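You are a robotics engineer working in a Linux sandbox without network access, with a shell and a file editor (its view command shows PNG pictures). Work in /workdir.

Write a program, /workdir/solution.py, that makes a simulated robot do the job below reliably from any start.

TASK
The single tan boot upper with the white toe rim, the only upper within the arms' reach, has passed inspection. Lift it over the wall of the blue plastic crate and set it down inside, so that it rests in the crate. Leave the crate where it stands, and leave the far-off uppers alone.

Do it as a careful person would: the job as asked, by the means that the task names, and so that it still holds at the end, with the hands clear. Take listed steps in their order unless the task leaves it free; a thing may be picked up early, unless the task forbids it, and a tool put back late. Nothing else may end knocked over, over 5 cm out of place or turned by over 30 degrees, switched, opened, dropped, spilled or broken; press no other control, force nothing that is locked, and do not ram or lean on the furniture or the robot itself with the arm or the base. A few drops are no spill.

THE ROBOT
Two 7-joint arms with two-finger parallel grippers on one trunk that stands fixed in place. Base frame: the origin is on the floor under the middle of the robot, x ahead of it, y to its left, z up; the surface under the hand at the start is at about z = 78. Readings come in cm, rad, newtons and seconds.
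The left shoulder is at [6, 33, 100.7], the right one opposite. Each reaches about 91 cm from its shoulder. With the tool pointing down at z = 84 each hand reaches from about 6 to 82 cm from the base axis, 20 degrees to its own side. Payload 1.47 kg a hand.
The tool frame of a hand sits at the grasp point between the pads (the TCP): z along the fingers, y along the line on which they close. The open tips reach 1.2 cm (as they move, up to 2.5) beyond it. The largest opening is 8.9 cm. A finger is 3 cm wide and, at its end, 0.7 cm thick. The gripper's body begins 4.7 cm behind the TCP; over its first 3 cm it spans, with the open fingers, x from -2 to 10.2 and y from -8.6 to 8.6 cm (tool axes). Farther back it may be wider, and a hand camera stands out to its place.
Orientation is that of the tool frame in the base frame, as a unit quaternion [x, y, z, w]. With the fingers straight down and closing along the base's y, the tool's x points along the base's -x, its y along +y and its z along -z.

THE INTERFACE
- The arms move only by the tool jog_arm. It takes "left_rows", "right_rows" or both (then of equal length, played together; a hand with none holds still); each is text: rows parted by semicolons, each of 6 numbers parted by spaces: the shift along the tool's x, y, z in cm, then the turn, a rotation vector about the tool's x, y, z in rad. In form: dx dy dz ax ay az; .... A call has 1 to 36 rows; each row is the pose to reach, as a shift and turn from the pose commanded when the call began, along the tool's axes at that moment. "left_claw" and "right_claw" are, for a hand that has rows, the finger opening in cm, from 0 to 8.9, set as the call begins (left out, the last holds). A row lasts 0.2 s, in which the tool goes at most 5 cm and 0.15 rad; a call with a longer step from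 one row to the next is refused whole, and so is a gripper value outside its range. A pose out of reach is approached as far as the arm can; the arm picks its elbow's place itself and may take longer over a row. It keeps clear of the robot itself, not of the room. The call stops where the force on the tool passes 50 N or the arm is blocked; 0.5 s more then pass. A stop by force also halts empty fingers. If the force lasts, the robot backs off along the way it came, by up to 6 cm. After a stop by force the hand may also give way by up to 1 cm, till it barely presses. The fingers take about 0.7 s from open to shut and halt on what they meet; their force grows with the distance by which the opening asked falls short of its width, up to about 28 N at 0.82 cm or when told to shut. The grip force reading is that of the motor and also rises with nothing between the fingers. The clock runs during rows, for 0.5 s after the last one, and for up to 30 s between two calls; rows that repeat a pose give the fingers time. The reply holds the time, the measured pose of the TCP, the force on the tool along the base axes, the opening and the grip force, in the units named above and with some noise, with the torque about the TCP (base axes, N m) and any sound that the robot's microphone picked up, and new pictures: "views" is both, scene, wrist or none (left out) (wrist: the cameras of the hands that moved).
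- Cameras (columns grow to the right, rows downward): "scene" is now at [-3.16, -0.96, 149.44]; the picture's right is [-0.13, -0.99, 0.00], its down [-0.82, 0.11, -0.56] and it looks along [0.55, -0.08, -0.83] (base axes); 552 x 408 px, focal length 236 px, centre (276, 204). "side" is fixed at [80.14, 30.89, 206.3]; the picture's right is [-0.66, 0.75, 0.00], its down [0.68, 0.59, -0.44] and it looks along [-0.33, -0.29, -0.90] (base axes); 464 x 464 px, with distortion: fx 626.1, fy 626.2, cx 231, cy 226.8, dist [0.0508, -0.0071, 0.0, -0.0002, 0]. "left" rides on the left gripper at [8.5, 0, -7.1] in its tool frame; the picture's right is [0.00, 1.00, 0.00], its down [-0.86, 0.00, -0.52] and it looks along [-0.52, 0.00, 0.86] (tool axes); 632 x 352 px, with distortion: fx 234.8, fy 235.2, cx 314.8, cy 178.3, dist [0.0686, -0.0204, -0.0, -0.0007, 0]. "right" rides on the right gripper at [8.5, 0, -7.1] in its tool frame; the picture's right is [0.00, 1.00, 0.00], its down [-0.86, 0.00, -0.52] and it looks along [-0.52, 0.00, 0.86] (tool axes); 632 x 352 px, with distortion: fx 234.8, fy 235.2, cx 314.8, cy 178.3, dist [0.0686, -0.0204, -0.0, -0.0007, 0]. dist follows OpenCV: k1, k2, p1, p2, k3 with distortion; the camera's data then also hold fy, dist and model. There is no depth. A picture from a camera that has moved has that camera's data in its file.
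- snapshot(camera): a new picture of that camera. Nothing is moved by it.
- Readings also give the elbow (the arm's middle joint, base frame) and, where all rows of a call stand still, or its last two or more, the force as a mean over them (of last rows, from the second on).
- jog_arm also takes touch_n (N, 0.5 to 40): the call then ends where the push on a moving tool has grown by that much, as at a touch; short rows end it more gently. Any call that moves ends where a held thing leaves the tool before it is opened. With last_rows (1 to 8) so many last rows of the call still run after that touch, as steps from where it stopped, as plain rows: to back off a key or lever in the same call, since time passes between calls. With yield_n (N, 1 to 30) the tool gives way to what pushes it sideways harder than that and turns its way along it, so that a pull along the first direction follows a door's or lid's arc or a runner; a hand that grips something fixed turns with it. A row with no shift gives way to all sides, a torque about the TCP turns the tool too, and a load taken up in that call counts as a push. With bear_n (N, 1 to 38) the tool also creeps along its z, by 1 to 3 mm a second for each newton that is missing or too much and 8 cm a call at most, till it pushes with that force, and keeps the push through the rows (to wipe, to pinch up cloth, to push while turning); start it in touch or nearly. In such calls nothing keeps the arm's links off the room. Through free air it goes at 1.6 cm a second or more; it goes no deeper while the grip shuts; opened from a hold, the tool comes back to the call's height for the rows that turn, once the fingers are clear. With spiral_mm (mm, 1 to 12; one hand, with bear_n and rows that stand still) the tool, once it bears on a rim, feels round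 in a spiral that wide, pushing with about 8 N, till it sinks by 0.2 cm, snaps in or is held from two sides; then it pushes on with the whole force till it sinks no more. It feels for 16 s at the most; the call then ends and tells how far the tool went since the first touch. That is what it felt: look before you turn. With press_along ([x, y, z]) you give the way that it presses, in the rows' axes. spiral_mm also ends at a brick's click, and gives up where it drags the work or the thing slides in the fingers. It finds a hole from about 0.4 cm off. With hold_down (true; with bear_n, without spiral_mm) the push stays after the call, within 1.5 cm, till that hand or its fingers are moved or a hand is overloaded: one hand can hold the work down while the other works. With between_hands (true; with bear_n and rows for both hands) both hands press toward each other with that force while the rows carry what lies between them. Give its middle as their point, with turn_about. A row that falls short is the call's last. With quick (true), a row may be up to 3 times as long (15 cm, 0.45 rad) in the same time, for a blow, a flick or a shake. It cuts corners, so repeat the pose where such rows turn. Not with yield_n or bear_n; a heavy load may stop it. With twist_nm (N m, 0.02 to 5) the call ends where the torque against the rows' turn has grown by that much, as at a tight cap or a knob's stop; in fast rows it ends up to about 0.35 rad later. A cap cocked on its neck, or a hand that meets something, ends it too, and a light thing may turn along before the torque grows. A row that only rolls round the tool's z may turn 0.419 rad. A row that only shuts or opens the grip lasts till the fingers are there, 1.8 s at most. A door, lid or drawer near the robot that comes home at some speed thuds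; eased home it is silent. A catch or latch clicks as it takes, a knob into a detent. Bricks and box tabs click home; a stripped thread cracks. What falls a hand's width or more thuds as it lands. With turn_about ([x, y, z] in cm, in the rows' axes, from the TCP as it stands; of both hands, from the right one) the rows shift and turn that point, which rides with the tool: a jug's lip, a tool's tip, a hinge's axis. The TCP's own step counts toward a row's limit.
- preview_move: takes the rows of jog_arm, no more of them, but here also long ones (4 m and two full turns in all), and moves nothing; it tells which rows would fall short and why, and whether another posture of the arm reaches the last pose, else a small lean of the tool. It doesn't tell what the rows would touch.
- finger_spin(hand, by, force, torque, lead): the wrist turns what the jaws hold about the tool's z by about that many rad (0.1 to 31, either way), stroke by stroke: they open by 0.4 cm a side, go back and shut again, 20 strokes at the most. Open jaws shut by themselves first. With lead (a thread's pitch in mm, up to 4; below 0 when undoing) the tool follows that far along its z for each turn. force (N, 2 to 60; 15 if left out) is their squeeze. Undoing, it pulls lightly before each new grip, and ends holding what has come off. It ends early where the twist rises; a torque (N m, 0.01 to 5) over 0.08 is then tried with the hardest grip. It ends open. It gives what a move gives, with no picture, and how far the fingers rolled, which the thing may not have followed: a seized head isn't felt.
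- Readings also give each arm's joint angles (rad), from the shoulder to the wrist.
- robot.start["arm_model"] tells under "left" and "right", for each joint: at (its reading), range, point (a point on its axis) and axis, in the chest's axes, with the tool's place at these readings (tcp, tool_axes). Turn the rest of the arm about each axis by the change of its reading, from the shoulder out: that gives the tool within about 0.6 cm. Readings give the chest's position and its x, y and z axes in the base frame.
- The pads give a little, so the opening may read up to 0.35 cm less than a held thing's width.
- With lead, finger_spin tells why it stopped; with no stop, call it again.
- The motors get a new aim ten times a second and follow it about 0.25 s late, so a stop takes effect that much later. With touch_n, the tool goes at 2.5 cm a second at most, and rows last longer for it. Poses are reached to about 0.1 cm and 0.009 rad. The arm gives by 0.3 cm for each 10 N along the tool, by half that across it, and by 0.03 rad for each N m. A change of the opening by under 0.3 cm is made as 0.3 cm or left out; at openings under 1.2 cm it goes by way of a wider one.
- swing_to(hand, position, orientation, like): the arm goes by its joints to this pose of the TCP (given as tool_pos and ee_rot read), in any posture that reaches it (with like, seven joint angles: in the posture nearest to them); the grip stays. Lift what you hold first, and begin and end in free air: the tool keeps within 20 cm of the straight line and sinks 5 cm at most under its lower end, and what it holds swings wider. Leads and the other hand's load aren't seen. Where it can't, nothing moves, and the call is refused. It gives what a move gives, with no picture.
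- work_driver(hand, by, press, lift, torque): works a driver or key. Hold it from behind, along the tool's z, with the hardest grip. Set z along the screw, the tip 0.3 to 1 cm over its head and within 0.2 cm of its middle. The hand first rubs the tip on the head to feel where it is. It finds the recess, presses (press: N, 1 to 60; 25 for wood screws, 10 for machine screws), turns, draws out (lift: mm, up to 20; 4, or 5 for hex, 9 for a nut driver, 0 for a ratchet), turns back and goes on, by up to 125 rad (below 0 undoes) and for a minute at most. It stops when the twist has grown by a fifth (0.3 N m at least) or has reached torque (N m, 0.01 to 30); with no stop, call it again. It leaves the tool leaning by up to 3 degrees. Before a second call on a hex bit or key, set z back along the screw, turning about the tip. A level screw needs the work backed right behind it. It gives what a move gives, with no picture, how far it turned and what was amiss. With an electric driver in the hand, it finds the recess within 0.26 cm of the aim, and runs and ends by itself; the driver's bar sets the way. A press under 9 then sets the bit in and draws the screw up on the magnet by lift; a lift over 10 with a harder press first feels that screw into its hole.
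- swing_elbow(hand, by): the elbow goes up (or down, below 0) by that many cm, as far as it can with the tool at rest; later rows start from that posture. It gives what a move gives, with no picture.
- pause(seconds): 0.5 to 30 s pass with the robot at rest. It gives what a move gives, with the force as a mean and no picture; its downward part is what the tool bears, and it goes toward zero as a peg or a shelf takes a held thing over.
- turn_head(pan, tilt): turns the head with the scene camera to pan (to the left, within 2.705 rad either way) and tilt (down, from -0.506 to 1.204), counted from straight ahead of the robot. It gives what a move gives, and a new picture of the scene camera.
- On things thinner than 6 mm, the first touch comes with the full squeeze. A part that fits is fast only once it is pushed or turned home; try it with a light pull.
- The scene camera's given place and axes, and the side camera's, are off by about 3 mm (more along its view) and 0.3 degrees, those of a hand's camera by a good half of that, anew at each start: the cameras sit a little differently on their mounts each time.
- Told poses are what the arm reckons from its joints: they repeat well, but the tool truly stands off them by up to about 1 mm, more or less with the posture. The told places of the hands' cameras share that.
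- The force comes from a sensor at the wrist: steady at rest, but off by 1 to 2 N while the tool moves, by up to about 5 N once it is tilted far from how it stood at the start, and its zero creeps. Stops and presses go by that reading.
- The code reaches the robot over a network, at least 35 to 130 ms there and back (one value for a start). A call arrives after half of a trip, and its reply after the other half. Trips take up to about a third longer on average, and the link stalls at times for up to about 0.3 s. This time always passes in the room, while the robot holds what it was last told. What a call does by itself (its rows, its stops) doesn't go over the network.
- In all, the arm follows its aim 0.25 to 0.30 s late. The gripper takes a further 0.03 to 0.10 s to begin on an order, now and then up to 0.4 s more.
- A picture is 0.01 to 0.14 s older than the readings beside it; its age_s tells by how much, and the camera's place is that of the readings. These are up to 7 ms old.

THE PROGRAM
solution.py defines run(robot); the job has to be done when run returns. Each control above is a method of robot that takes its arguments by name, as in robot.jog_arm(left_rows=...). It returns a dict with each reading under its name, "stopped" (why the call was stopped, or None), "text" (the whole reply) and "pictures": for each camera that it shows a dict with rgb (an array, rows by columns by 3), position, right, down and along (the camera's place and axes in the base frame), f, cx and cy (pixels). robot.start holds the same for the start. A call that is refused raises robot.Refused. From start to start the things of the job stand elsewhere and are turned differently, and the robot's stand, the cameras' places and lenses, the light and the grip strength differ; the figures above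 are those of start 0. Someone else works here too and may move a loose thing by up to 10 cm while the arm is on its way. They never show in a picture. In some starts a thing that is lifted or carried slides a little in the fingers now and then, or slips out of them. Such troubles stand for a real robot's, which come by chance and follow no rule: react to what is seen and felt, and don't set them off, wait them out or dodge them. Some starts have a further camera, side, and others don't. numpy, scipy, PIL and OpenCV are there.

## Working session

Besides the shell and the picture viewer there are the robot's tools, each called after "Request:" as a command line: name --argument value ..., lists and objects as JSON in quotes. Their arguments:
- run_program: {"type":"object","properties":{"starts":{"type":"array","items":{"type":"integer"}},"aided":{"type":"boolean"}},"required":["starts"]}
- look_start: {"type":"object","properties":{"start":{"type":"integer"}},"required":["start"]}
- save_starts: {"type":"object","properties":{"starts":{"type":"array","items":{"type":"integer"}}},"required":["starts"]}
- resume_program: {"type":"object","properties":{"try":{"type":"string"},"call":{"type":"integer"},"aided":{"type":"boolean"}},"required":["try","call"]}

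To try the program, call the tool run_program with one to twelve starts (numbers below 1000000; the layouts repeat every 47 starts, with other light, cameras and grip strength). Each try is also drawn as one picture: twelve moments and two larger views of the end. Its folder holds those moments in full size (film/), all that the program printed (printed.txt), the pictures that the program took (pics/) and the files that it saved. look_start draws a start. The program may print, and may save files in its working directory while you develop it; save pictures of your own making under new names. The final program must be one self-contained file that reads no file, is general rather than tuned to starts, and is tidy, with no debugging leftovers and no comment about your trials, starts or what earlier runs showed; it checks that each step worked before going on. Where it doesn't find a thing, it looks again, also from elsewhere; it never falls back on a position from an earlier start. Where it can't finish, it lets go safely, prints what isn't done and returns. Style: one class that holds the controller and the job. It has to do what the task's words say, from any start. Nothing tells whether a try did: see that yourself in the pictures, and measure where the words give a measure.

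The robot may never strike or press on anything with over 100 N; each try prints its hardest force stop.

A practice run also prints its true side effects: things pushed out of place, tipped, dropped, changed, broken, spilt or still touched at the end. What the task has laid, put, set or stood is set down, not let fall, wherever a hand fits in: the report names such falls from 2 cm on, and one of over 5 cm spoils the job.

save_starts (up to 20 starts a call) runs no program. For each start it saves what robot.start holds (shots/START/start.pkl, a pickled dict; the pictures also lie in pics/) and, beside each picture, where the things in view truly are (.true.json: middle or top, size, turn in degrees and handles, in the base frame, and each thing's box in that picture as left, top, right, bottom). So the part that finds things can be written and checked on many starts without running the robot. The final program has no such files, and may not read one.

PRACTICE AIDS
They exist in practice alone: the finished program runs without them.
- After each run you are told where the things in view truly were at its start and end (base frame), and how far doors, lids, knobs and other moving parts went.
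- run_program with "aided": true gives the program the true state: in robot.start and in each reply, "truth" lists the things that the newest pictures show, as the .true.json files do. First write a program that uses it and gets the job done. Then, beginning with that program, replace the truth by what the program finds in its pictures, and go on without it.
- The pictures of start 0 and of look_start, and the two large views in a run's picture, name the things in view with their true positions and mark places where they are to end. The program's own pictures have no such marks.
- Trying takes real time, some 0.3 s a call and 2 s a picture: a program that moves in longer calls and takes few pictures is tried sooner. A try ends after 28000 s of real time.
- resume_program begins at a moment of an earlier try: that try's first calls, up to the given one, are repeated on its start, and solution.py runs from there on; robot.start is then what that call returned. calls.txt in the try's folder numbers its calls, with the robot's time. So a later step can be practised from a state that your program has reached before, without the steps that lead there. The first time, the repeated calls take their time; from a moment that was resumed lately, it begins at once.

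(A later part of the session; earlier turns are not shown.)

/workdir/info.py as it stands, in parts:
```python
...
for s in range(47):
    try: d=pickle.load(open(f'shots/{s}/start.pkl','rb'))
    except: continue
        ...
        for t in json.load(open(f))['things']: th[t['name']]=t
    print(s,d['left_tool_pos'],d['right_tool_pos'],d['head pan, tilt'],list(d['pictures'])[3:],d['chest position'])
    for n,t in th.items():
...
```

```bash
cd /workdir; mkdir -p v; cat > mont.py <<'E'
import pickle,numpy as np,cv2,sys
def mont(ims,cols,scale=1.0):
    ims=[cv2.resize(i,None,fx=scale,fy=scale,interpolation=cv2.INTER_AREA if scale<1 else cv2.INTER_CUBIC) for i in ims]
    h=max(i.shape[0] for i in ims); w=max(i.shape[1] for i in ims)
    rows=(len(ims)+cols-1)//cols
    o=np.zeros((rows*h,cols*w,3),np.uint8)
    for k,i in enumerate(ims): o[k//cols*h:k//cols*h+i.shape[0],k%cols*w:k%cols*w+i.shape[1]]=i
    return o
def save(n,im): cv2.imwrite(n,im[...,::-1])
def lab(im,t):
    im=np.ascontiguousarray(im).copy(); cv2.putText(im,str(t),(5,25),0,0.8,(255,0,0),2); return im
if __name__=='__main__':
    D={s:pickle.load(open(f'shots/{s}/start.pkl','rb')) for s in range(32)}
    save('v/scene.png',mont([lab(D[s]['pictures']['scene']['rgb'],s) for s in range(1,13)],3,1))
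    save('v/right.png',mont([lab(D[s]['pictures']['right']['rgb'],s) for s in range(1,13)],3,1))
    for s in D: print(s,[(k,p['rgb'].shape,p['f']) for k,p in D[s]['pictures'].items()],D[s]['pictures']['scene']['position'],D[s]['right_ee_rot'])
E
python3 mont.py
```

```text
0 [('scene', (408, 552, 3), 236.3), ('right', (352, 632, 3), 234.8), ('left', (352, 632, 3), 234.8), ('side', (464, 464, 3), 626.1)] [ -3.16  -0.96 149.44] [0.001, 1.0, 0.0, 0.0]
1 [('scene', (408, 552, 3), 236.0), ('right', (352, 632, 3), 234.8), ('left', (352, 632, 3), 234.8), ('side', (464, 464, 3), 402.5)] [ -3.49  -1.01 149.08] [0.001, 1.0, -0.001, 0.0]
2 [('scene', (408, 552, 3), 220.8), ('right', (352, 632, 3), 234.8), ('left', (352, 632, 3), 234.8), ('side', (464, 464, 3), 453.0)] [ -2.36  -1.17 150.56] [0.0, 1.0, 0.0, 0.001]
3 [('scene', (408, 552, 3), 224.0), ('right', (352, 632, 3), 234.8), ('left', (352, 632, 3), 234.8), ('side', (464, 464, 3), 490.8)] [ -2.35  -2.57 151.14] [0.0, 1.0, 0.0, 0.001]
4 [('scene', (408, 552, 3), 237.4), ('right', (352, 632, 3), 234.8), ('left', (352, 632, 3), 234.8), ('side', (464, 464, 3), 426.0)] [ -2.53  -3.03 151.11] [0.0, 1.0, 0.0, 0.0]
5 [('scene', (408, 552, 3), 252.3), ('right', (352, 632, 3), 234.8), ('left', (352, 632, 3), 234.8), ('side', (464, 464, 3), 479.5)] [ -3.12  -0.46 149.42] [-0.001, 1.0, 0.0, -0.001]
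6 [('scene', (408, 552, 3), 212.0), ('right', (352, 632, 3), 234.8), ('left', (352, 632, 3), 234.8), ('side', (464, 464, 3), 488.6)] [ -2.66   1.02 150.09] [0.0, 1.0, 0.0, 0.001]
7 [('scene', (408, 552, 3), 241.2), ('right', (352, 632, 3), 234.8), ('left', (352, 632, 3), 234.8), ('side', (464, 464, 3), 491.9)] [ -3.38   0.91 149.18] [0.0, 1.0, 0.0, 0.0]
8 [('scene', (408, 552, 3), 217.2), ('right', (352, 632, 3), 234.8), ('left', (352, 632, 3), 234.8), ('side', (464, 464, 3), 477.1)] [ -3.56  -0.17 148.94] [0.0, 1.0, 0.0, 0.0]
9 [('scene', (408, 552, 3), 260.5), ('right', (352, 632, 3), 234.8), ('left', (352, 632, 3), 234.8), ('side', (464, 464, 3), 626.1)] [ -2.03  -0.18 150.99] [-0.001, 1.0, 0.0, 0.0]
10 [('scene', (408, 552, 3), 273.8), ('right', (352, 632, 3), 234.8), ('left', (352, 632, 3), 234.8), ('side', (464, 464, 3), 521.1)] [ -1.89  -0.75 151.3 ] [0.001, 1.0, 0.0, 0.0]
11 [('scene', (408, 552, 3), 207.9), ('right', (352, 632, 3), 234.8), ('left', (352, 632, 3), 234.8), ('side', (464, 464, 3), 485.7)] [ -2.65  -0.   149.99] [0.001, 1.0, 0.0, 0.0]
12 [('scene', (408, 552, 3), 219.3), ('right', (352, 632, 3), 234.8), ('left', (352, 632, 3), 234.8), ('side', (464, 464, 3), 448.5)] [ -3.33  -0.56 149.19] [0.0, 1.0, 0.001, 0.0]
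13 [('scene', (408, 552, 3), 277.8), ('right', (352, 632, 3), 234.8), ('left', (352, 632, 3), 234.8), ('side', (464, 464, 3), 626.1)] [ -3.37  -0.86 149.19] [0.0, 1.0, 0.0, 0.0]
14 [('scene', (408, 552, 3), 211.0), ('right', (352, 632, 3), 234.8), ('left', (352, 632, 3), 234.8), ('side', (464, 464, 3), 454.0)] [ -3.66  -1.64 149.04] [0.001, 1.0, 0.0, 0.0]
15 [('scene', (408, 552, 3), 283.2), ('right', (352, 632, 3), 234.8), ('left', (352, 632, 3), 234.8), ('side', (464, 464, 3), 436.6)] [ -2.86  -0.59 149.76] [0.001, 1.0, -0.001, -0.001]
16 [('scene', (408, 552, 3), 274.3), ('right', (352, 632, 3), 234.8), ('left', (352, 632, 3), 234.8), ('side', (464, 464, 3), 626.1)] [ -2.54   1.15 150.27] [-0.001, 1.0, -0.001, 0.002]
17 [('scene', (408, 552, 3), 209.3), ('right', (352, 632, 3), 234.8), ('left', (352, 632, 3), 234.8), ('side', (464, 464, 3), 475.7)] [ -3.41  -0.61 149.12] [0.0, 1.0, -0.001, -0.001]
18 [('scene', (408, 552, 3), 216.0), ('right', (352, 632, 3), 234.8), ('left', (352, 632, 3), 234.8), ('side', (464, 464, 3), 626.1)] [ -1.93  -0.34 151.17] [0.001, 1.0, 0.0, 0.0]
19 [('scene', (408, 552, 3), 246.6), ('right', (352, 632, 3), 234.8), ('left', (352, 632, 3), 234.8), ('side', (464, 464, 3), 516.6)] [ -2.22   0.56 150.67] [0.002, 1.0, 0.0, 0.0]
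20 [('scene', (408, 552, 3), 226.9), ('right', (352, 632, 3), 234.8), ('left', (352, 632, 3), 234.8), ('side', (464, 464, 3), 428.9)] [ -1.83  -1.56 151.64] [0.0, 1.0, -0.001, 0.001]
21 [('scene', (408, 552, 3), 247.7), ('right', (352, 632, 3), 234.8), ('left', (352, 632, 3), 234.8), ('side', (464, 464, 3), 462.7)] [-2.3200e+00  1.4000e-01  1.5047e+02] [0.0, 1.0, 0.0, 0.0]
22 [('scene', (408, 552, 3), 278.3), ('right', (352, 632, 3), 234.8), ('left', (352, 632, 3), 234.8), ('side', (464, 464, 3), 477.7)] [ -3.11  -0.47 149.44] [0.0, 1.0, -0.001, 0.0]
23 [('scene', (408, 552, 3), 276.9), ('right', (352, 632, 3), 234.8), ('left', (352, 632, 3), 234.8), ('side', (464, 464, 3), 626.1)] [ -2.56  -0.26 150.12] [0.0, 1.0, 0.0, 0.002]
24 [('scene', (408, 552, 3), 264.5), ('right', (352, 632, 3), 234.8), ('left', (352, 632, 3), 234.8), ('side', (464, 464, 3), 503.2)] [ -1.9   -0.42 151.24] [0.0, 1.0, 0.0, 0.001]
25 [('scene', (408, 552, 3), 207.7), ('right', (352, 632, 3), 234.8), ('left', (352, 632, 3), 234.8), ('side', (464, 464, 3), 624.3)] [ -2.95  -1.83 149.9 ] [0.0, 1.0, 0.0, 0.0]
26 [('scene', (408, 552, 3), 285.6), ('right', (352, 632, 3), 234.8), ('left', (352, 632, 3), 234.8), ('side', (464, 464, 3), 507.3)] [-2.2300e+00  7.0000e-02  1.5063e+02] [0.0, 1.0, 0.0, 0.0]
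27 [('scene', (408, 552, 3), 217.8), ('right', (352, 632, 3), 234.8), ('left', (352, 632, 3), 234.8), ('side', (464, 464, 3), 488.4)] [ -2.88  -1.32 149.84] [0.001, 1.0, 0.003, -0.003]
28 [('scene', (408, 552, 3), 212.7), ('right', (352, 632, 3), 234.8), ('left', (352, 632, 3), 234.8), ('side', (464, 464, 3), 506.1)] [ -3.84  -0.88 148.72] [-0.001, 1.0, -0.002, 0.001]
29 [('scene', (408, 552, 3), 207.2), ('right', (352, 632, 3), 234.8), ('left', (352, 632, 3), 234.8), ('side', (464, 464, 3), 496.7)] [-1.6500e+00 -5.0000e-02  1.5175e+02] [0.0, 1.0, -0.001, 0.0]
30 [('scene', (408, 552, 3), 219.8), ('right', (352, 632, 3), 234.8), ('left', (352, 632, 3), 234.8), ('side', (464, 464, 3), 537.5)] [ -2.04  -0.52 150.99] [0.0, 1.0, 0.0, 0.0]
31 [('scene', (408, 552, 3), 255.6), ('right', (352, 632, 3), 234.8), ('left', (352, 632, 3), 234.8), ('side', (464, 464, 3), 489.2)] [ -2.67   1.35 149.94] [-0.001, 1.0, 0.0, 0.0]
```

View /workdir/v/scene.png

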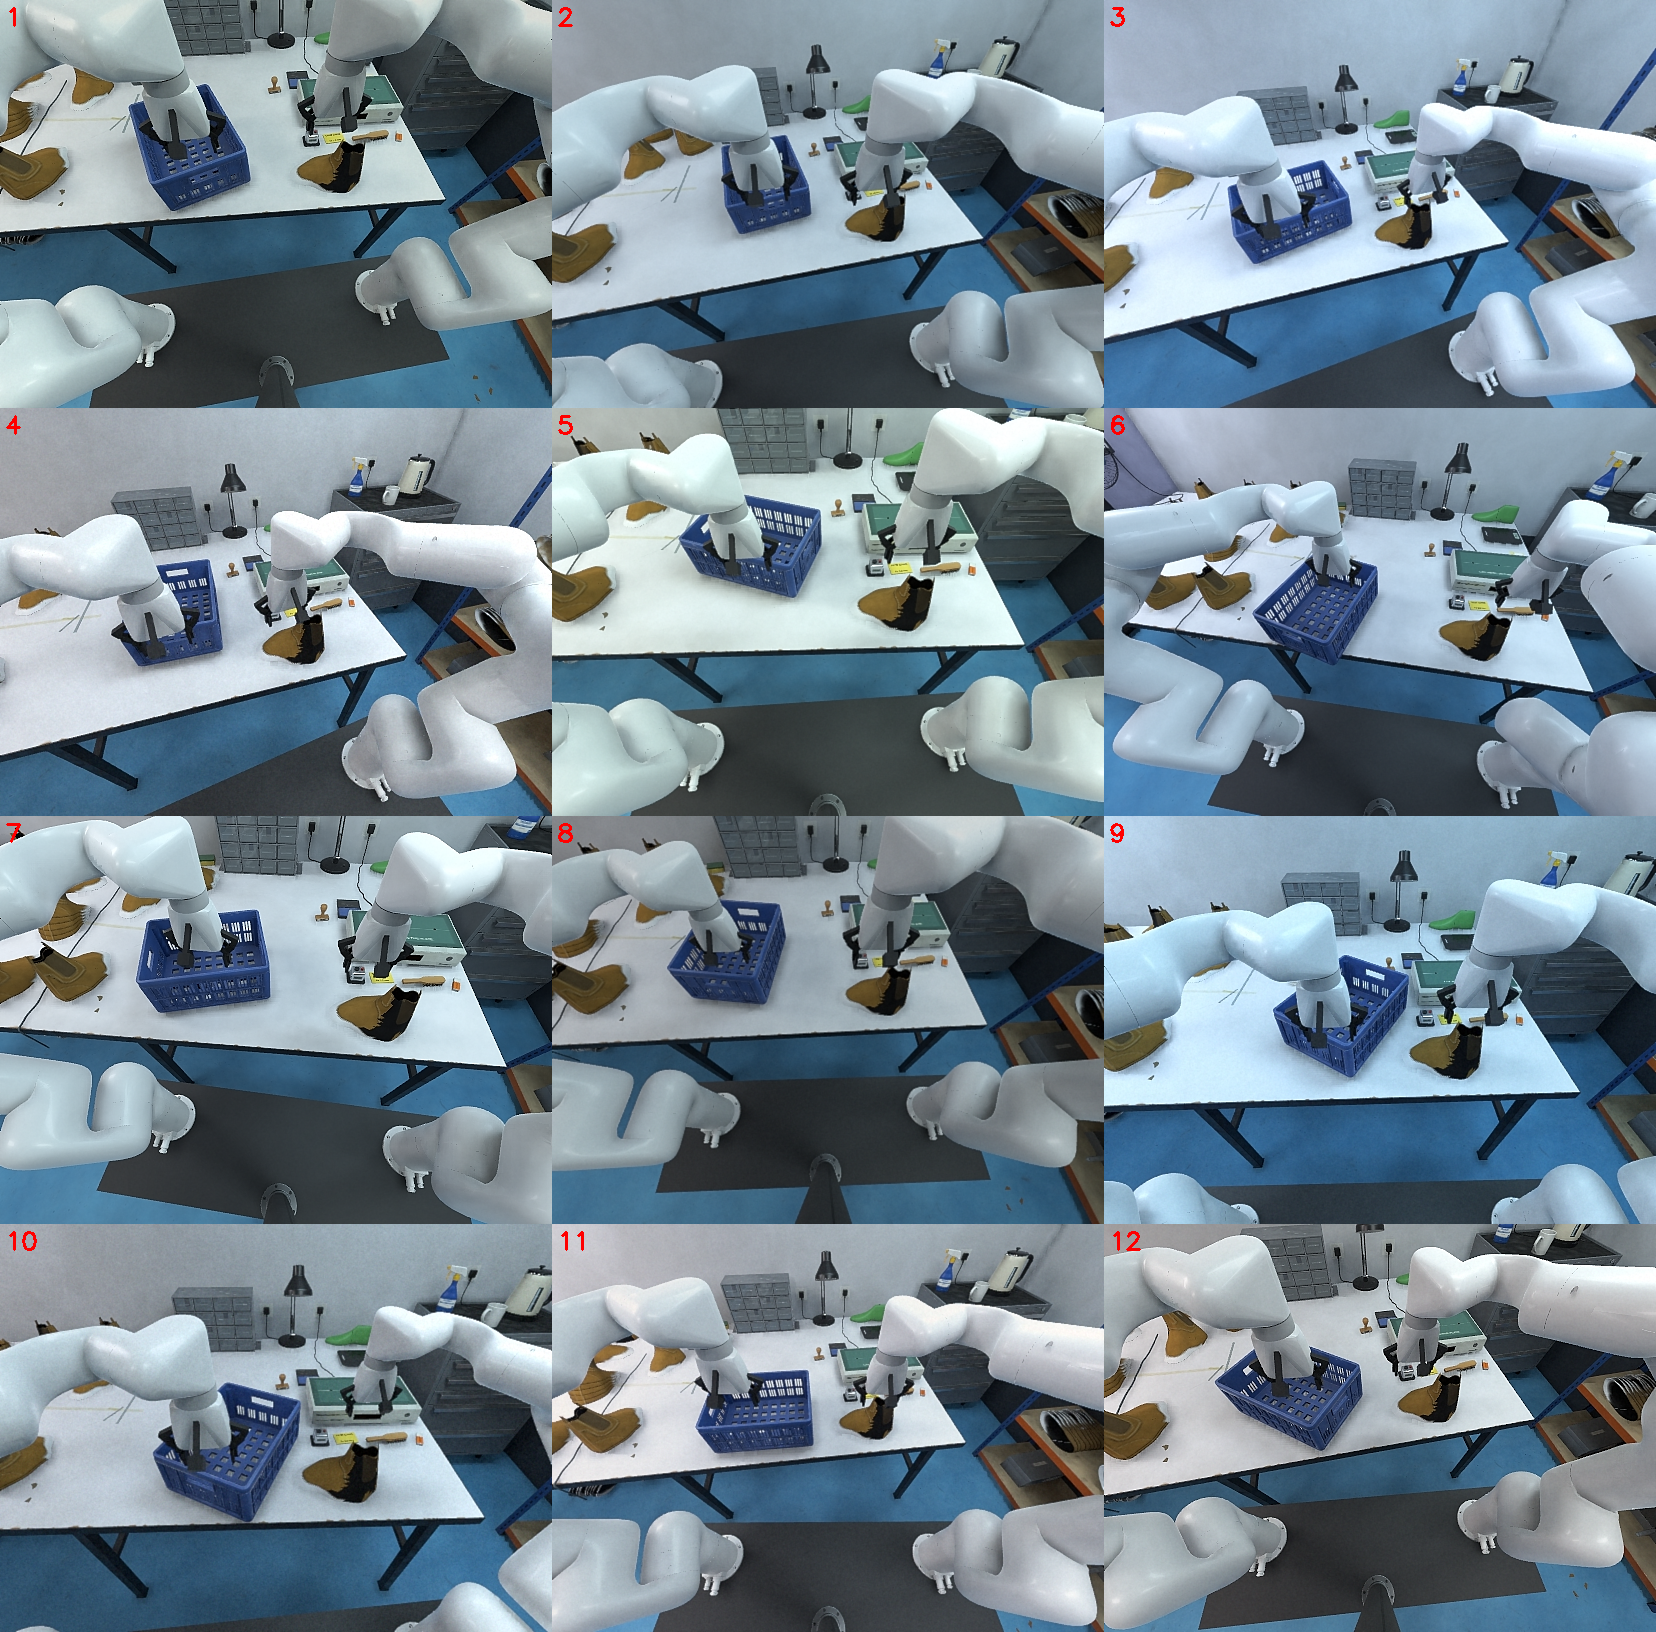

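View /workdir/v/right.png

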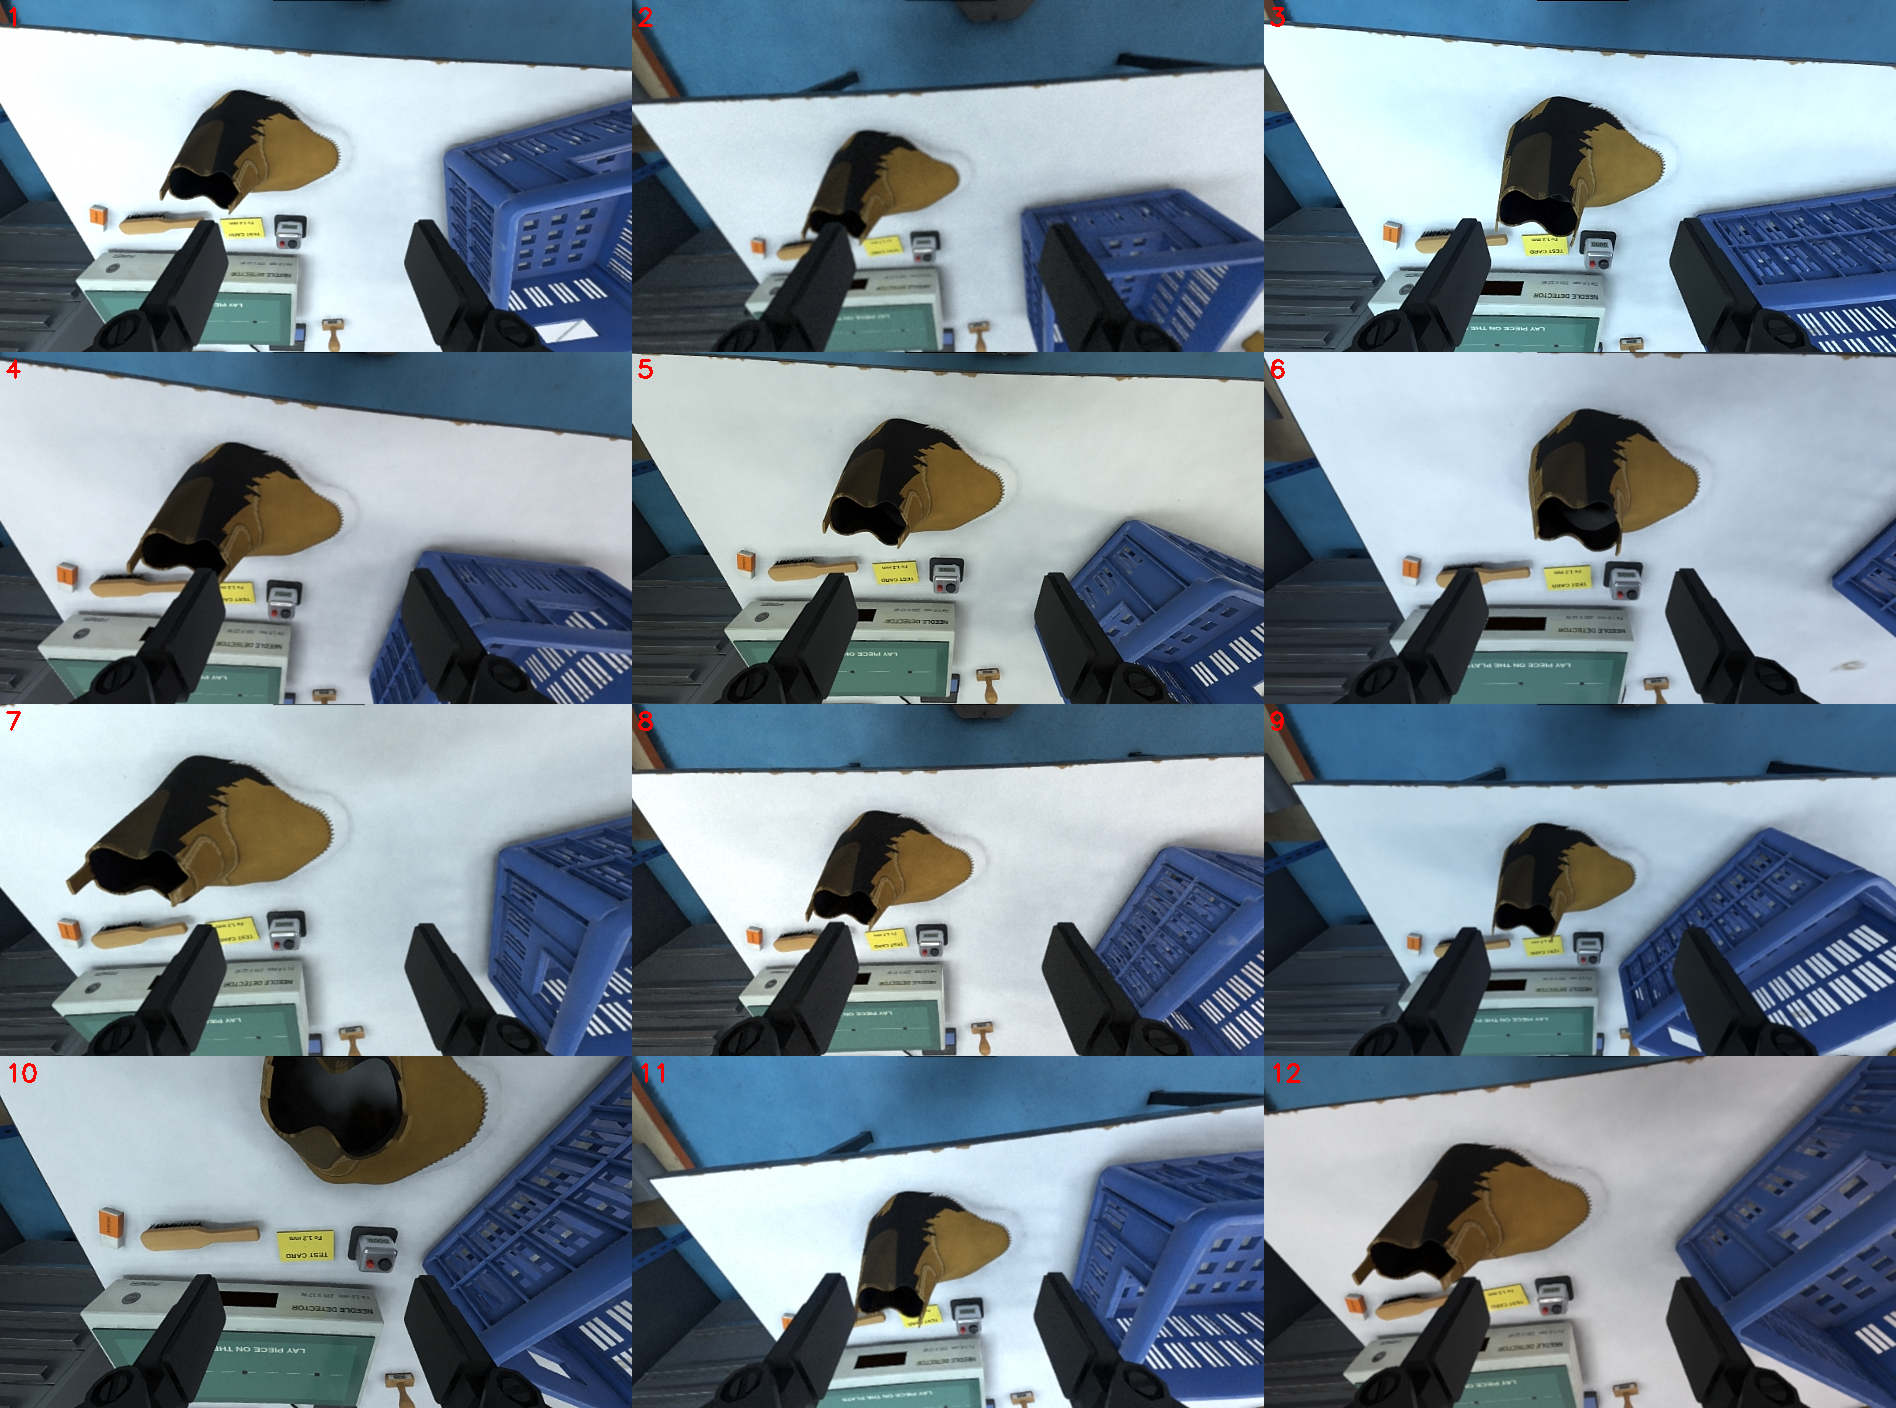

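```bash
cd /workdir; cat > base.py <<'E'
import pickle
import numpy as np, cv2
from scipy.spatial.transform import Rotation as Rot

def frame(heading, tilt):
    h=np.array([np.cos(heading),np.sin(heading),0.]); up=np.array([0,0,1.])
    z=np.sin(tilt)*h-np.cos(tilt)*up; x=np.cos(tilt)*h+np.sin(tilt)*up
    return np.column_stack([x,np.cross(z,x),z])

class Base:
    def __init__(s,robot):
        s.robot=robot; s.last=robot.start; s.log=[]
    def pose(s,h):
        return np.array(s.last[h+'_tool_pos'],float),Rot.from_quat(s.last[h+'_ee_rot']).as_matrix()
    def rows(s,h,p,R,step=4.0,turn=0.12):
        p0,R0=s.pose(h); d=R0.T@(np.array(p,float)-p0); w=Rot.from_matrix(R0.T@R).as_rotvec()
        n=int(max(1,np.ceil(np.linalg.norm(d)/step),np.ceil(np.linalg.norm(w)/turn)))
        return [np.r_[d,w]*(k+1)/n for k in range(n)]
    def move(s,h,p,R=None,step=4.0,turn=0.12,claw=None,hold=0,**kw):
        if R is None: R=s.pose(h)[1]
        while True:
            r=s.rows(h,p,R,step,turn); r=r+[r[-1]]*hold
            a={h+'_rows':';'.join(' '.join('%.4f'%v for v in x) for x in r[:36])}
            if claw is not None: a[h+'_claw']=claw
            s.last=s.robot.jog_arm(**a,**kw)
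            if len(r)<=36 or s.last['stopped']: break
        L=s.last
        print('move',h,np.round(p,1),'->',L[h+'_tool_pos'],'F',L[h+'_contact_force'],'T',L[h+'_torque'],'open',L[h+'_opening'],L[h+'_finger_force'],'q',L[h+'_joint angles'],L['stopped'])
        return s.last
    def snap(s,c,tag=''):
        r=s.robot.snapshot(camera=c); p=r['pictures'][c]
        s.log.append((tag,c,p,{k:v for k,v in r.items() if k!='pictures'})); return p
    def dump(s):
        pickle.dump(s.log,open('log.pkl','wb'))
    def truth(s):
        return [t for t in s.last.get('truth',[]) if 'upper' in t['name']]
E
cat > exp.py <<'E'

def run(robot):
    b=Base(robot)
    print(robot.start['truth'])
    b.move('left',[30,45,115])
    c=np.array([43.5,-38,90.])
    H=np.pi/2
    b.move('right',[42,-38,116],frame(H,0.5))
    print(b.last['text'])
    for tag,p,hd,tl in [('a',[43.5,-40,112],H,0.55),('b',[43.5,-55,105],H,1.1),('c',[43.5,-25,112],H,0.2),('d',[30,-35,105],0.3,1.0),('e',[55,-35,112],H,0.55),('f',[43.5,-42,104],H,0.8)]:
        b.move('right',p,frame(hd,tl)); b.snap('right',tag)
    b.snap('scene'); 
    print(b.last.keys())
    print(robot.preview_move(right_rows='0 0 60 0 0 0'))
    b.dump()
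E
cat base.py exp.py > solution.py
```

```text
(no output)
```

Request:
run_program --starts '[0]' --aided true

```text
start 0: the program ran to its end; ended at 21 s after 16 calls; force stops 0; side effects: none; picture: runs/003_start0/film.png
truly, at the start (base frame, cm): single boot upper from beside the counter middle [43.1, -35.5, 84.6]; pass crate top [55.4, 13.9, 79.2], turned 174.0 degrees; plastic crate middle [55.4, 13.9, 86.5], turned 174.0 degrees; count key middle [61.9, -28.9, 83.1], slid to -0.0 (shut 0.0, open 0.5); zero key middle [61.8, -30.9, 83.1], slid to -0.0 (shut 0.0, open 0.5); tally counter middle [61.9, -29.7, 80.4], turned -92.0 degrees; detector test card middle [62.5, -39.8, 78.2], turned -86.0 degrees
truly, at the end (base frame, cm): single boot upper from beside the counter middle [43.1, -35.5, 84.6]; pass crate top [55.4, 13.9, 79.2], turned 174.0 degrees; zero key middle [61.8, -30.9, 83.1], slid to -0.0 (shut 0.0, open 0.5); count key middle [61.9, -28.9, 83.1], slid to -0.0 (shut 0.0, open 0.5); detector test card middle [62.5, -39.8, 78.2], turned -86.0 degrees; tally counter middle [61.9, -29.7, 80.4], turned -92.0 degrees; suede brush middle [60.0, -54.2, 79.4], turned -84.0 degrees; eraser middle [60.0, -67.2, 78.6], turned -22.0 degrees; needle detector middle [81.6, -49.5, 82.1], turned -92.0 degrees
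truly, parts that move: count key slides from 0 (shut) to 5 (open) mm: -0 at the start, -0 to -0 on the way, -0 at the end; zero key slides from 0 (shut) to 5 (open) mm: -0 at the start, -0 to -0 on the way, -0 at the end; detector power key slides from 0 (shut) to 2 (open) mm: -0 at the start, -0 to -0 on the way, -0 at the end
24.93, 111.81] F [-0.2, 0.2, 0.4] T [-0.04, -0.02, 0.0] open 8.87 0.1 q [1.08, -0.501, -0.735, 1.962, -0.147, 1.487, -1.168] None
move right [ 30 -35 105] -> [29.99, -35.07, 104.99] F [0.1, -0.1, 1.2] T [-0.02, 0.16, 0.02] open 8.87 0.1 q [-0.08, -2.002, -0.552, 3.157, -0.192, 1.049, -0.391] None
move right [ 55 -35 112] -> [55.03, -35.06, 112.17] F [0.2, -0.4, 0.7] T [-0.02, 0.02, 0.01] open 8.87 0.1 q [1.71, -0.768, -1.421, 1.541, -0.23, 1.555, -1.312] None
move right [ 43.5 -42.  104. ] -> [43.47, -42.06, 104.08] F [0.2, -0.3, 1.1] T [-0.08, 0.03, 0.03] open 8.87 0.1 q [1.182, -1.073, -1.288, 2.011, -0.215, 1.491, -1.463] None
dict_keys(['stopped', 'text', 't', 'left_tool_pos', 'left_ee_rot', 'left_contact_force', 'left_torque', 'left_opening', 'left_finger_force', 'left_joint angles', 'left_elbow', 'right_tool_pos', 'right_ee_rot', 'right_contact_force', 'right_torque', 'right_opening', 'right_finger_force', 'right_joint angles', 'right_elbow', "right joints allow a turn about the tool's z of", 'chest position', 'chest axes', 'head pan, tilt', 'truth', 'pictures'])
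{'stopped': None, 'text': 'every row is in reach', 'every row is in reach': '', 'truth': [{'name': 'single boot upper from beside the counter', 'centre': [43.1, -35.5, 84.6], 'corners': [[52.1, -27.9, 78.1], [42.6, -18.8, 78.1], [34.8, -37.6, 78.1], [44.5, -44.6, 78.1]], 'top_z': 95.6}, {'name': 'pass crate', 'top': [55.4, 13.9, 79.2], 'size': [36.2, 26.2], 'yaw': 174.0}, {'name': 'zero key', 'centre': [61.8, -30.9, 83.1], 'handles': [[61.8, -30.9, 83.6]], 'moves': 'slides', 'axis': [0.0, 0.0, -1.0], 'now': -0.0, 'shut_open': [0.0, 0.5]}, {'name': 'count key', 'centre': [61.9, -28.9, 83.1], 'handles': [[61.9, -28.9, 83.6]], 'moves': 'slides', 'axis': [0.0, 0.0, -1.0], 'now': -0.0, 'shut_open': [0.0, 0.5]}, {'name': 'detector test card', 'centre': [62.5, -39.8, 78.2], 'size': [8.5, 5.4, 0.5], 'yaw': -86.0, 'tilt': 0, 'foot_top_z': [78.0, 78.5]}, {'name': 'tally counter', 'centre': [61.9, -29.7, 80.4], 'size': [6.8, 6.0, 4.8], 'yaw': -92.0, 'tilt': 0, 'foot_top_z': [78.0, 82.8]}, {'name': 'suede brush', 'centre': [60.0, -54.2, 79.4], 'size': [16.0, 3.2, 2.8], 'yaw': -84.0, 'tilt': 0, 'foot_top_z': [78.0, 80.8]}, {'name': 'eraser', 'centre': [60.0, -67.2, 78.6], 'size': [6.2, 2.2, 1.2], 'yaw': -22.0, 'tilt': 0, 'foot_top_z': [78.0, 79.2]}, {'name': 'needle detector', 'centre': [81.6, -49.5, 82.1], 'size': [42.0, 24.0, 8.2], 'yaw': -92.0, 'tilt': 0, 'foot_top_z': [78.0, 86.2]}], 'pictures': {}}
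```

```bash
cd /workdir; ls runs/003_start0 runs/003_start0/*/; cut -c1-260 runs/003_start0/printed.txt | grep -v "^left_\|^\[" | head -30; cat > showlog.py <<'E'
import pickle,sys
from mont import *
L=pickle.load(open(sys.argv[1]+'/log.pkl','rb'))
sc=float(sys.argv[3]) if len(sys.argv)>3 else 1
save('v/log.png',mont([lab(p['rgb'],t) for t,c,p,r in L],int(sys.argv[2]),sc))
E
python3 showlog.py runs/003_start0 3
```

```text
runs/003_start0:
calls.txt
film
film.png
log.pkl
pics
printed.txt
solution.py

runs/003_start0/film/:
00_0s.png
01_0s.png
02_6s.png
03_6s.png
04_12s.png
05_12s.png
06_19s.png
07_19s.png
08_21s.png
09_21s.png
10_21s.png
11_21s.png

runs/003_start0/pics/:
000_left.json
000_left.png
000_right.json
000_right.png
000_scene.json
000_scene.png
000_side.json
000_side.png
005_right.json
005_right.png
007_right.json
007_right.png
010_right.json
010_right.png
012_right.json
012_right.png
015_right.json
015_right.png
017_right.json
017_right.png
018_scene.json
018_scene.png
move left [ 30  45 115] -> [30.03, 45.07, 114.98] F [0.1, 0.3, 0.0] T [-0.04, -0.01, -0.01] open 8.87 0.0 q [0.899, -1.018, -0.595, 2.025, -0.546, 1.981, -2.826] None
move right [ 42 -38 116] -> [42.0, -38.02, 116.0] F [-0.1, -0.1, 0.5] T [-0.03, -0.01, -0.01] open 8.87 0.1 q [1.065, -0.714, -0.986, 1.81, -0.084, 1.674, -1.401] None
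t: 6.5
right_tool_pos: [42.0, -38.02, 116.0]
right_ee_rot: [0.685, 0.685, 0.176, -0.176]
right_contact_force: [-0.1, -0.1, 0.5]
right_torque: [-0.03, -0.01, -0.01]
right_opening: 8.87
right_finger_force: 0.1
right_joint angles: [1.065, -0.714, -0.986, 1.81, -0.084, 1.674, -1.401]
right_elbow: [1.6, -50.01, 124.7]
right joints allow a turn about the tool's z of: [4.887, -2.793]
chest position: [-0.02, 0.02, 100.7]
chest axes: [[1.0, 0.0, 0.0], [0.0, 1.0, 0.0], [0.0, 0.0, 1.0]]
head pan, tilt: [-0.134, 0.977]
move right [ 43.5 -40.  112. ] -> [43.53, -39.95, 111.98] F [-0.3, 0.3, 0.9] T [-0.11, -0.03, -0.01] open 8.87 0.1 q [1.11, -0.745, -1.105, 1.864, -0.11, 1.602, -1.464] None
move right [ 43.5 -55.  105. ] -> [43.47, -54.98, 104.97] F [0.6, 0.3, 1.2] T [-0.16, 0.03, 0.07] open 8.87 0.1 q [1.346, -1.124, -1.593, 1.504, -0.031, 1.836, -1.698] None
move right [ 43.5 -25.  112. ] -> [43.51, -24.93, 111.81] F [-0.2, 0.2, 0.4] T [-0.04, -0.02, 0.0] open 8.87 0.1 q [1.08, -0.501, -0.735, 1.962, -0.147, 1.487, -1.168] None
move right [ 30 -35 105] -> [29.99, -35.07, 104.99] F [0.1, -0.1, 1.2] T [-0.02, 0.16, 0.02] open 8.87 0.1 q [-0.08, -2.002, -0.552, 3.157, -0.192, 1.049, -0.391] None
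move right [ 55 -35 112] -> [55.03, -35.06, 112.17] F [0.2, -0.4, 0.7] T [-0.02, 0.02, 0.01] open 8.87 0.1 q [1.71, -0.768, -1.421, 1.541, -0.23, 1.555, -1.312] None
move right [ 43.5 -42.  104. ] -> [43.47, -42.06, 104.08] F [0.2, -0.3, 1.1] T [-0.08, 0.03, 0.03] open 8.87 0.1 q [1.182, -1.073, -1.288, 2.011, -0.215, 1.491, -1.463] None
dict_keys(['stopped', 'text', 't', 'left_tool_pos', 'left_ee_rot', 'left_contact_force', 'left_torque', 'left_opening', 'left_finger_force', 'left_joint angles', 'left_elbow', 'right_tool_pos', 'right_ee_rot', 'right_contact_force', 'right_torque', 'right_open
{'stopped': None, 'text': 'every row is in reach', 'every row is in reach': '', 'truth': [{'name': 'single boot upper from beside the counter', 'centre': [43.1, -35.5, 84.6], 'corners': [[52.1, -27.9, 78.1], [42.6, -18.8, 78.1], [34.8, -37.6, 78.1], [44.5, -44
```

View /workdir/v/log.png

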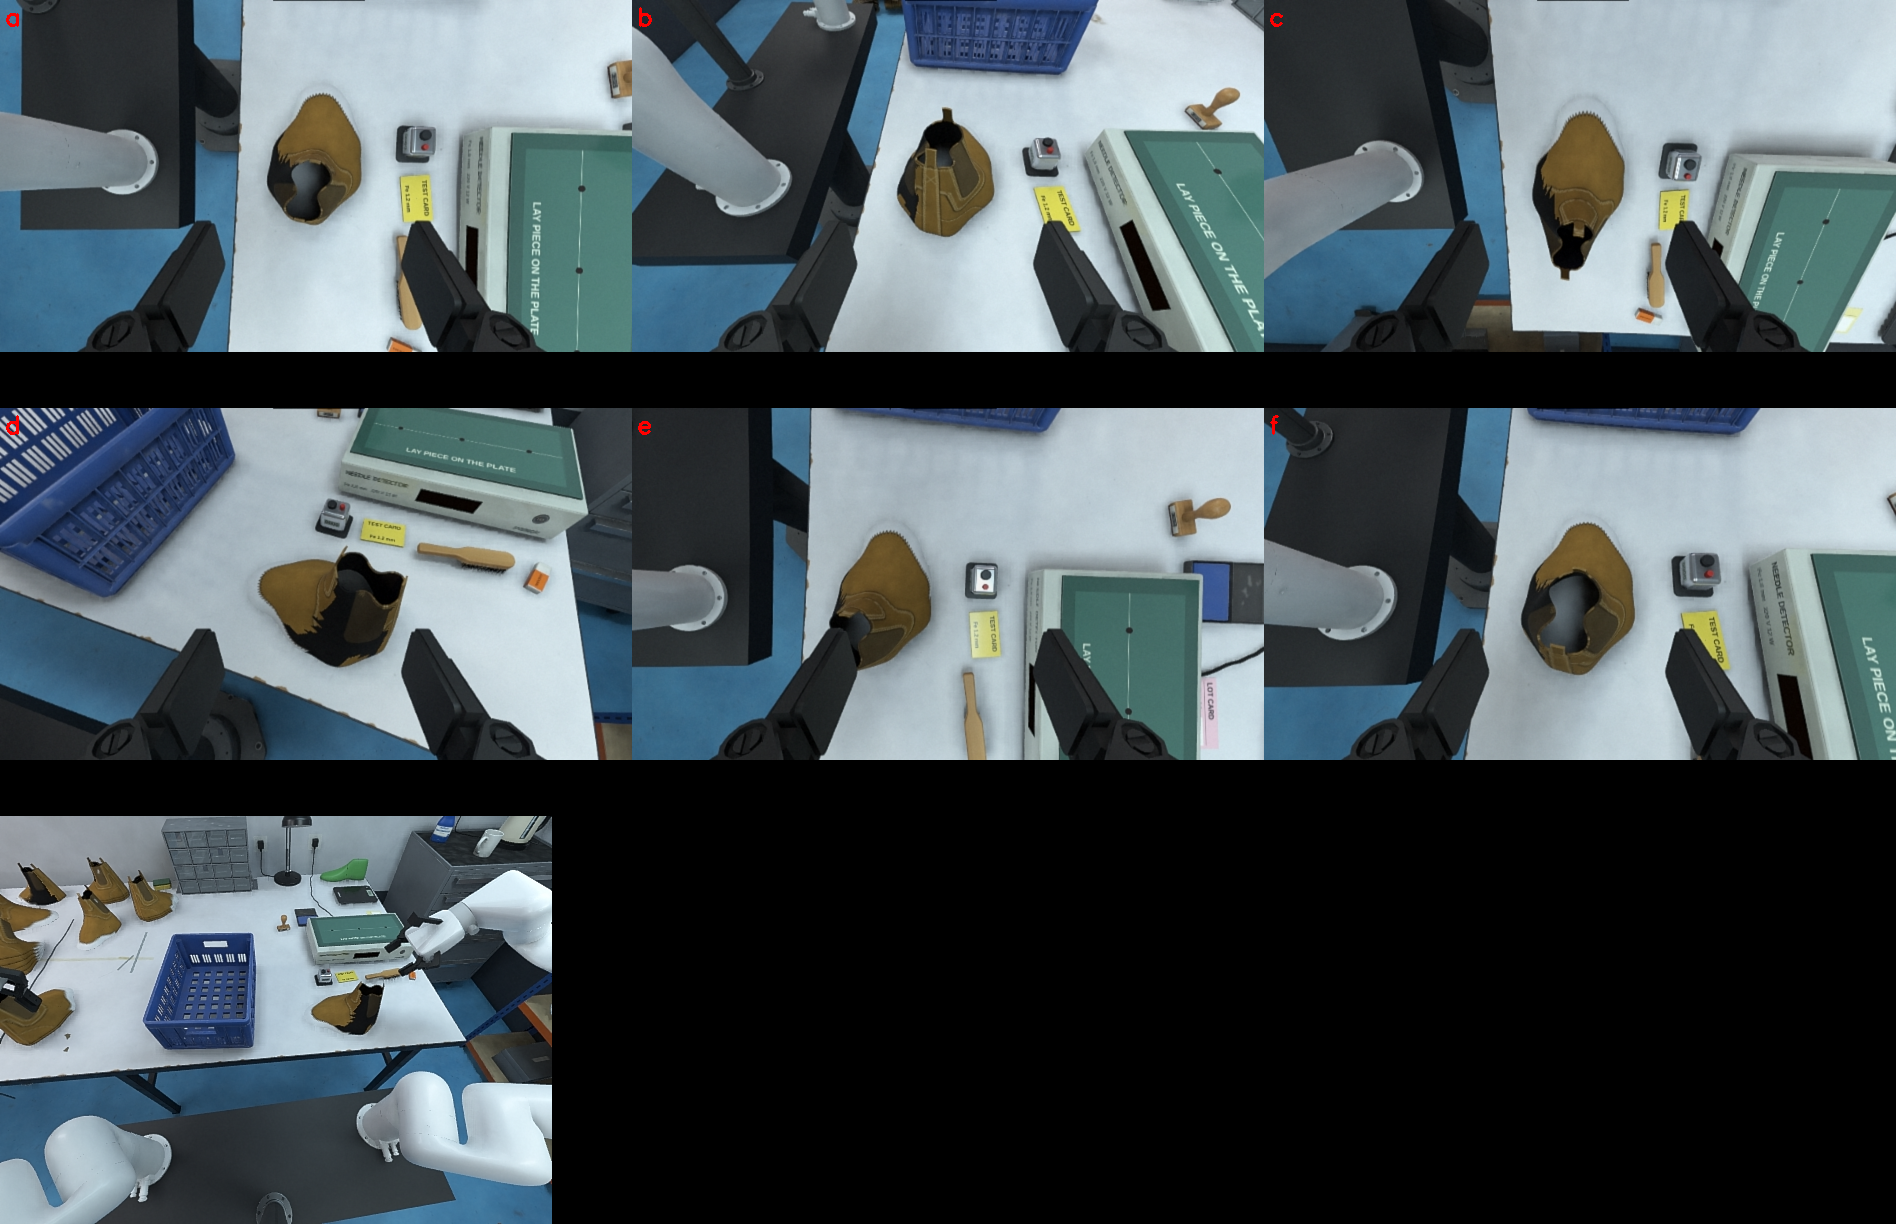

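```bash
cd /workdir; cat > hull0.py <<'E'
import pickle,sys
from mont import *
def project(p,X):
    d=X-np.array(p['position']); z=d@np.array(p['along']); x=d@np.array(p['right'])/z; y=d@np.array(p['down'])/z
    if 'dist' in p:
        k1,k2,p1,p2,k3=p['dist']; r=x*x+y*y; g=1+k1*r+k2*r*r+k3*r**3
        x,y=x*g+2*p1*x*y+p2*(r+2*x*x),y*g+p1*(r+2*y*y)+2*p2*x*y
    return np.stack([p['cx']+p['f']*x,p['cy']+p.get('fy',p['f'])*y],-1),z
if __name__=='__main__':
    L=pickle.load(open('runs/003_start0/log.pkl','rb'))
    P=[p for t,c,p,r in L]+[pickle.load(open('shots/0/start.pkl','rb'))['pictures']['right']]
    gx,gy,gz=np.arange(30,57,.25),np.arange(-50,-15,.25),np.arange(78,99,.25)
    G=np.stack(np.meshgrid(gx,gy,gz,indexing='ij'),-1); occ=np.ones(G.shape[:3],bool)
    from scipy import ndimage as ni
    for p in P:
        im=p['rgb'].astype(float); m=ni.binary_fill_holes(im[...,2]<105)
        uv,z=project(p,G); u=np.clip(np.round(uv[...,0]).astype(int),0,im.shape[1]-1); v=np.clip(np.round(uv[...,1]).astype(int),0,im.shape[0]-1)
        occ&=m[v,u]
    l,n=ni.label(occ); occ=l==np.argmax(np.bincount(l.ravel())[1:])+1
    for k in range(0,len(gz),4):
        i,j=np.nonzero(occ[:,:,k])
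        if len(i): print(gz[k],gx[i].min(),gx[i].max(),gy[j].min(),gy[j].max(),len(i)/16)
    a=lambda m:np.dstack([(m/m.max()*255).astype(np.uint8)]*3)
    top=(occ*np.arange(len(gz))).max(2)
    ims=[a(top),a(occ.sum(0).T[::-1]),a(occ.sum(1).T[::-1])]
    im=L[5][2]['rgb'][80:290,200:410]; im2=L[3][2]['rgb'][110:280,230:430]
    save('v/h.png',mont([cv2.resize(i,None,fx=3.5,fy=3.5,interpolation=0) for i in ims]+[cv2.resize(i,None,fx=2.5,fy=2.5,interpolation=2) for i in (im,im2)],3))
E
python3 hull0.py
```

```text
78.0 34.75 52.0 -44.75 -21.25 278.5625
79.0 34.75 51.75 -44.5 -21.25 283.75
80.0 35.0 51.5 -44.5 -21.25 275.9375
81.0 35.25 51.0 -44.25 -21.75 252.0
82.0 35.5 50.5 -44.0 -22.25 227.4375
83.0 36.0 50.0 -43.75 -22.75 202.875
84.0 36.25 49.25 -43.5 -23.5 180.125
85.0 36.75 48.75 -43.25 -24.0 157.3125
86.0 37.25 48.5 -43.25 -24.5 137.625
87.0 37.5 48.0 -42.75 -25.25 118.75
88.0 38.0 47.75 -42.75 -26.0 100.5625
89.0 38.25 47.25 -42.5 -26.75 84.5625
90.0 38.5 47.0 -42.25 -28.0 68.6875
91.0 39.0 46.5 -42.0 -29.25 54.125
92.0 39.25 46.0 -41.75 -32.0 40.875
93.0 39.75 45.25 -41.5 -32.5 27.9375
94.0 40.0 44.25 -41.0 -33.75 15.1875
95.0 40.5 43.5 -40.25 -34.0 4.5625
96.0 41.25 41.25 -38.5 -38.0 0.1875
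```

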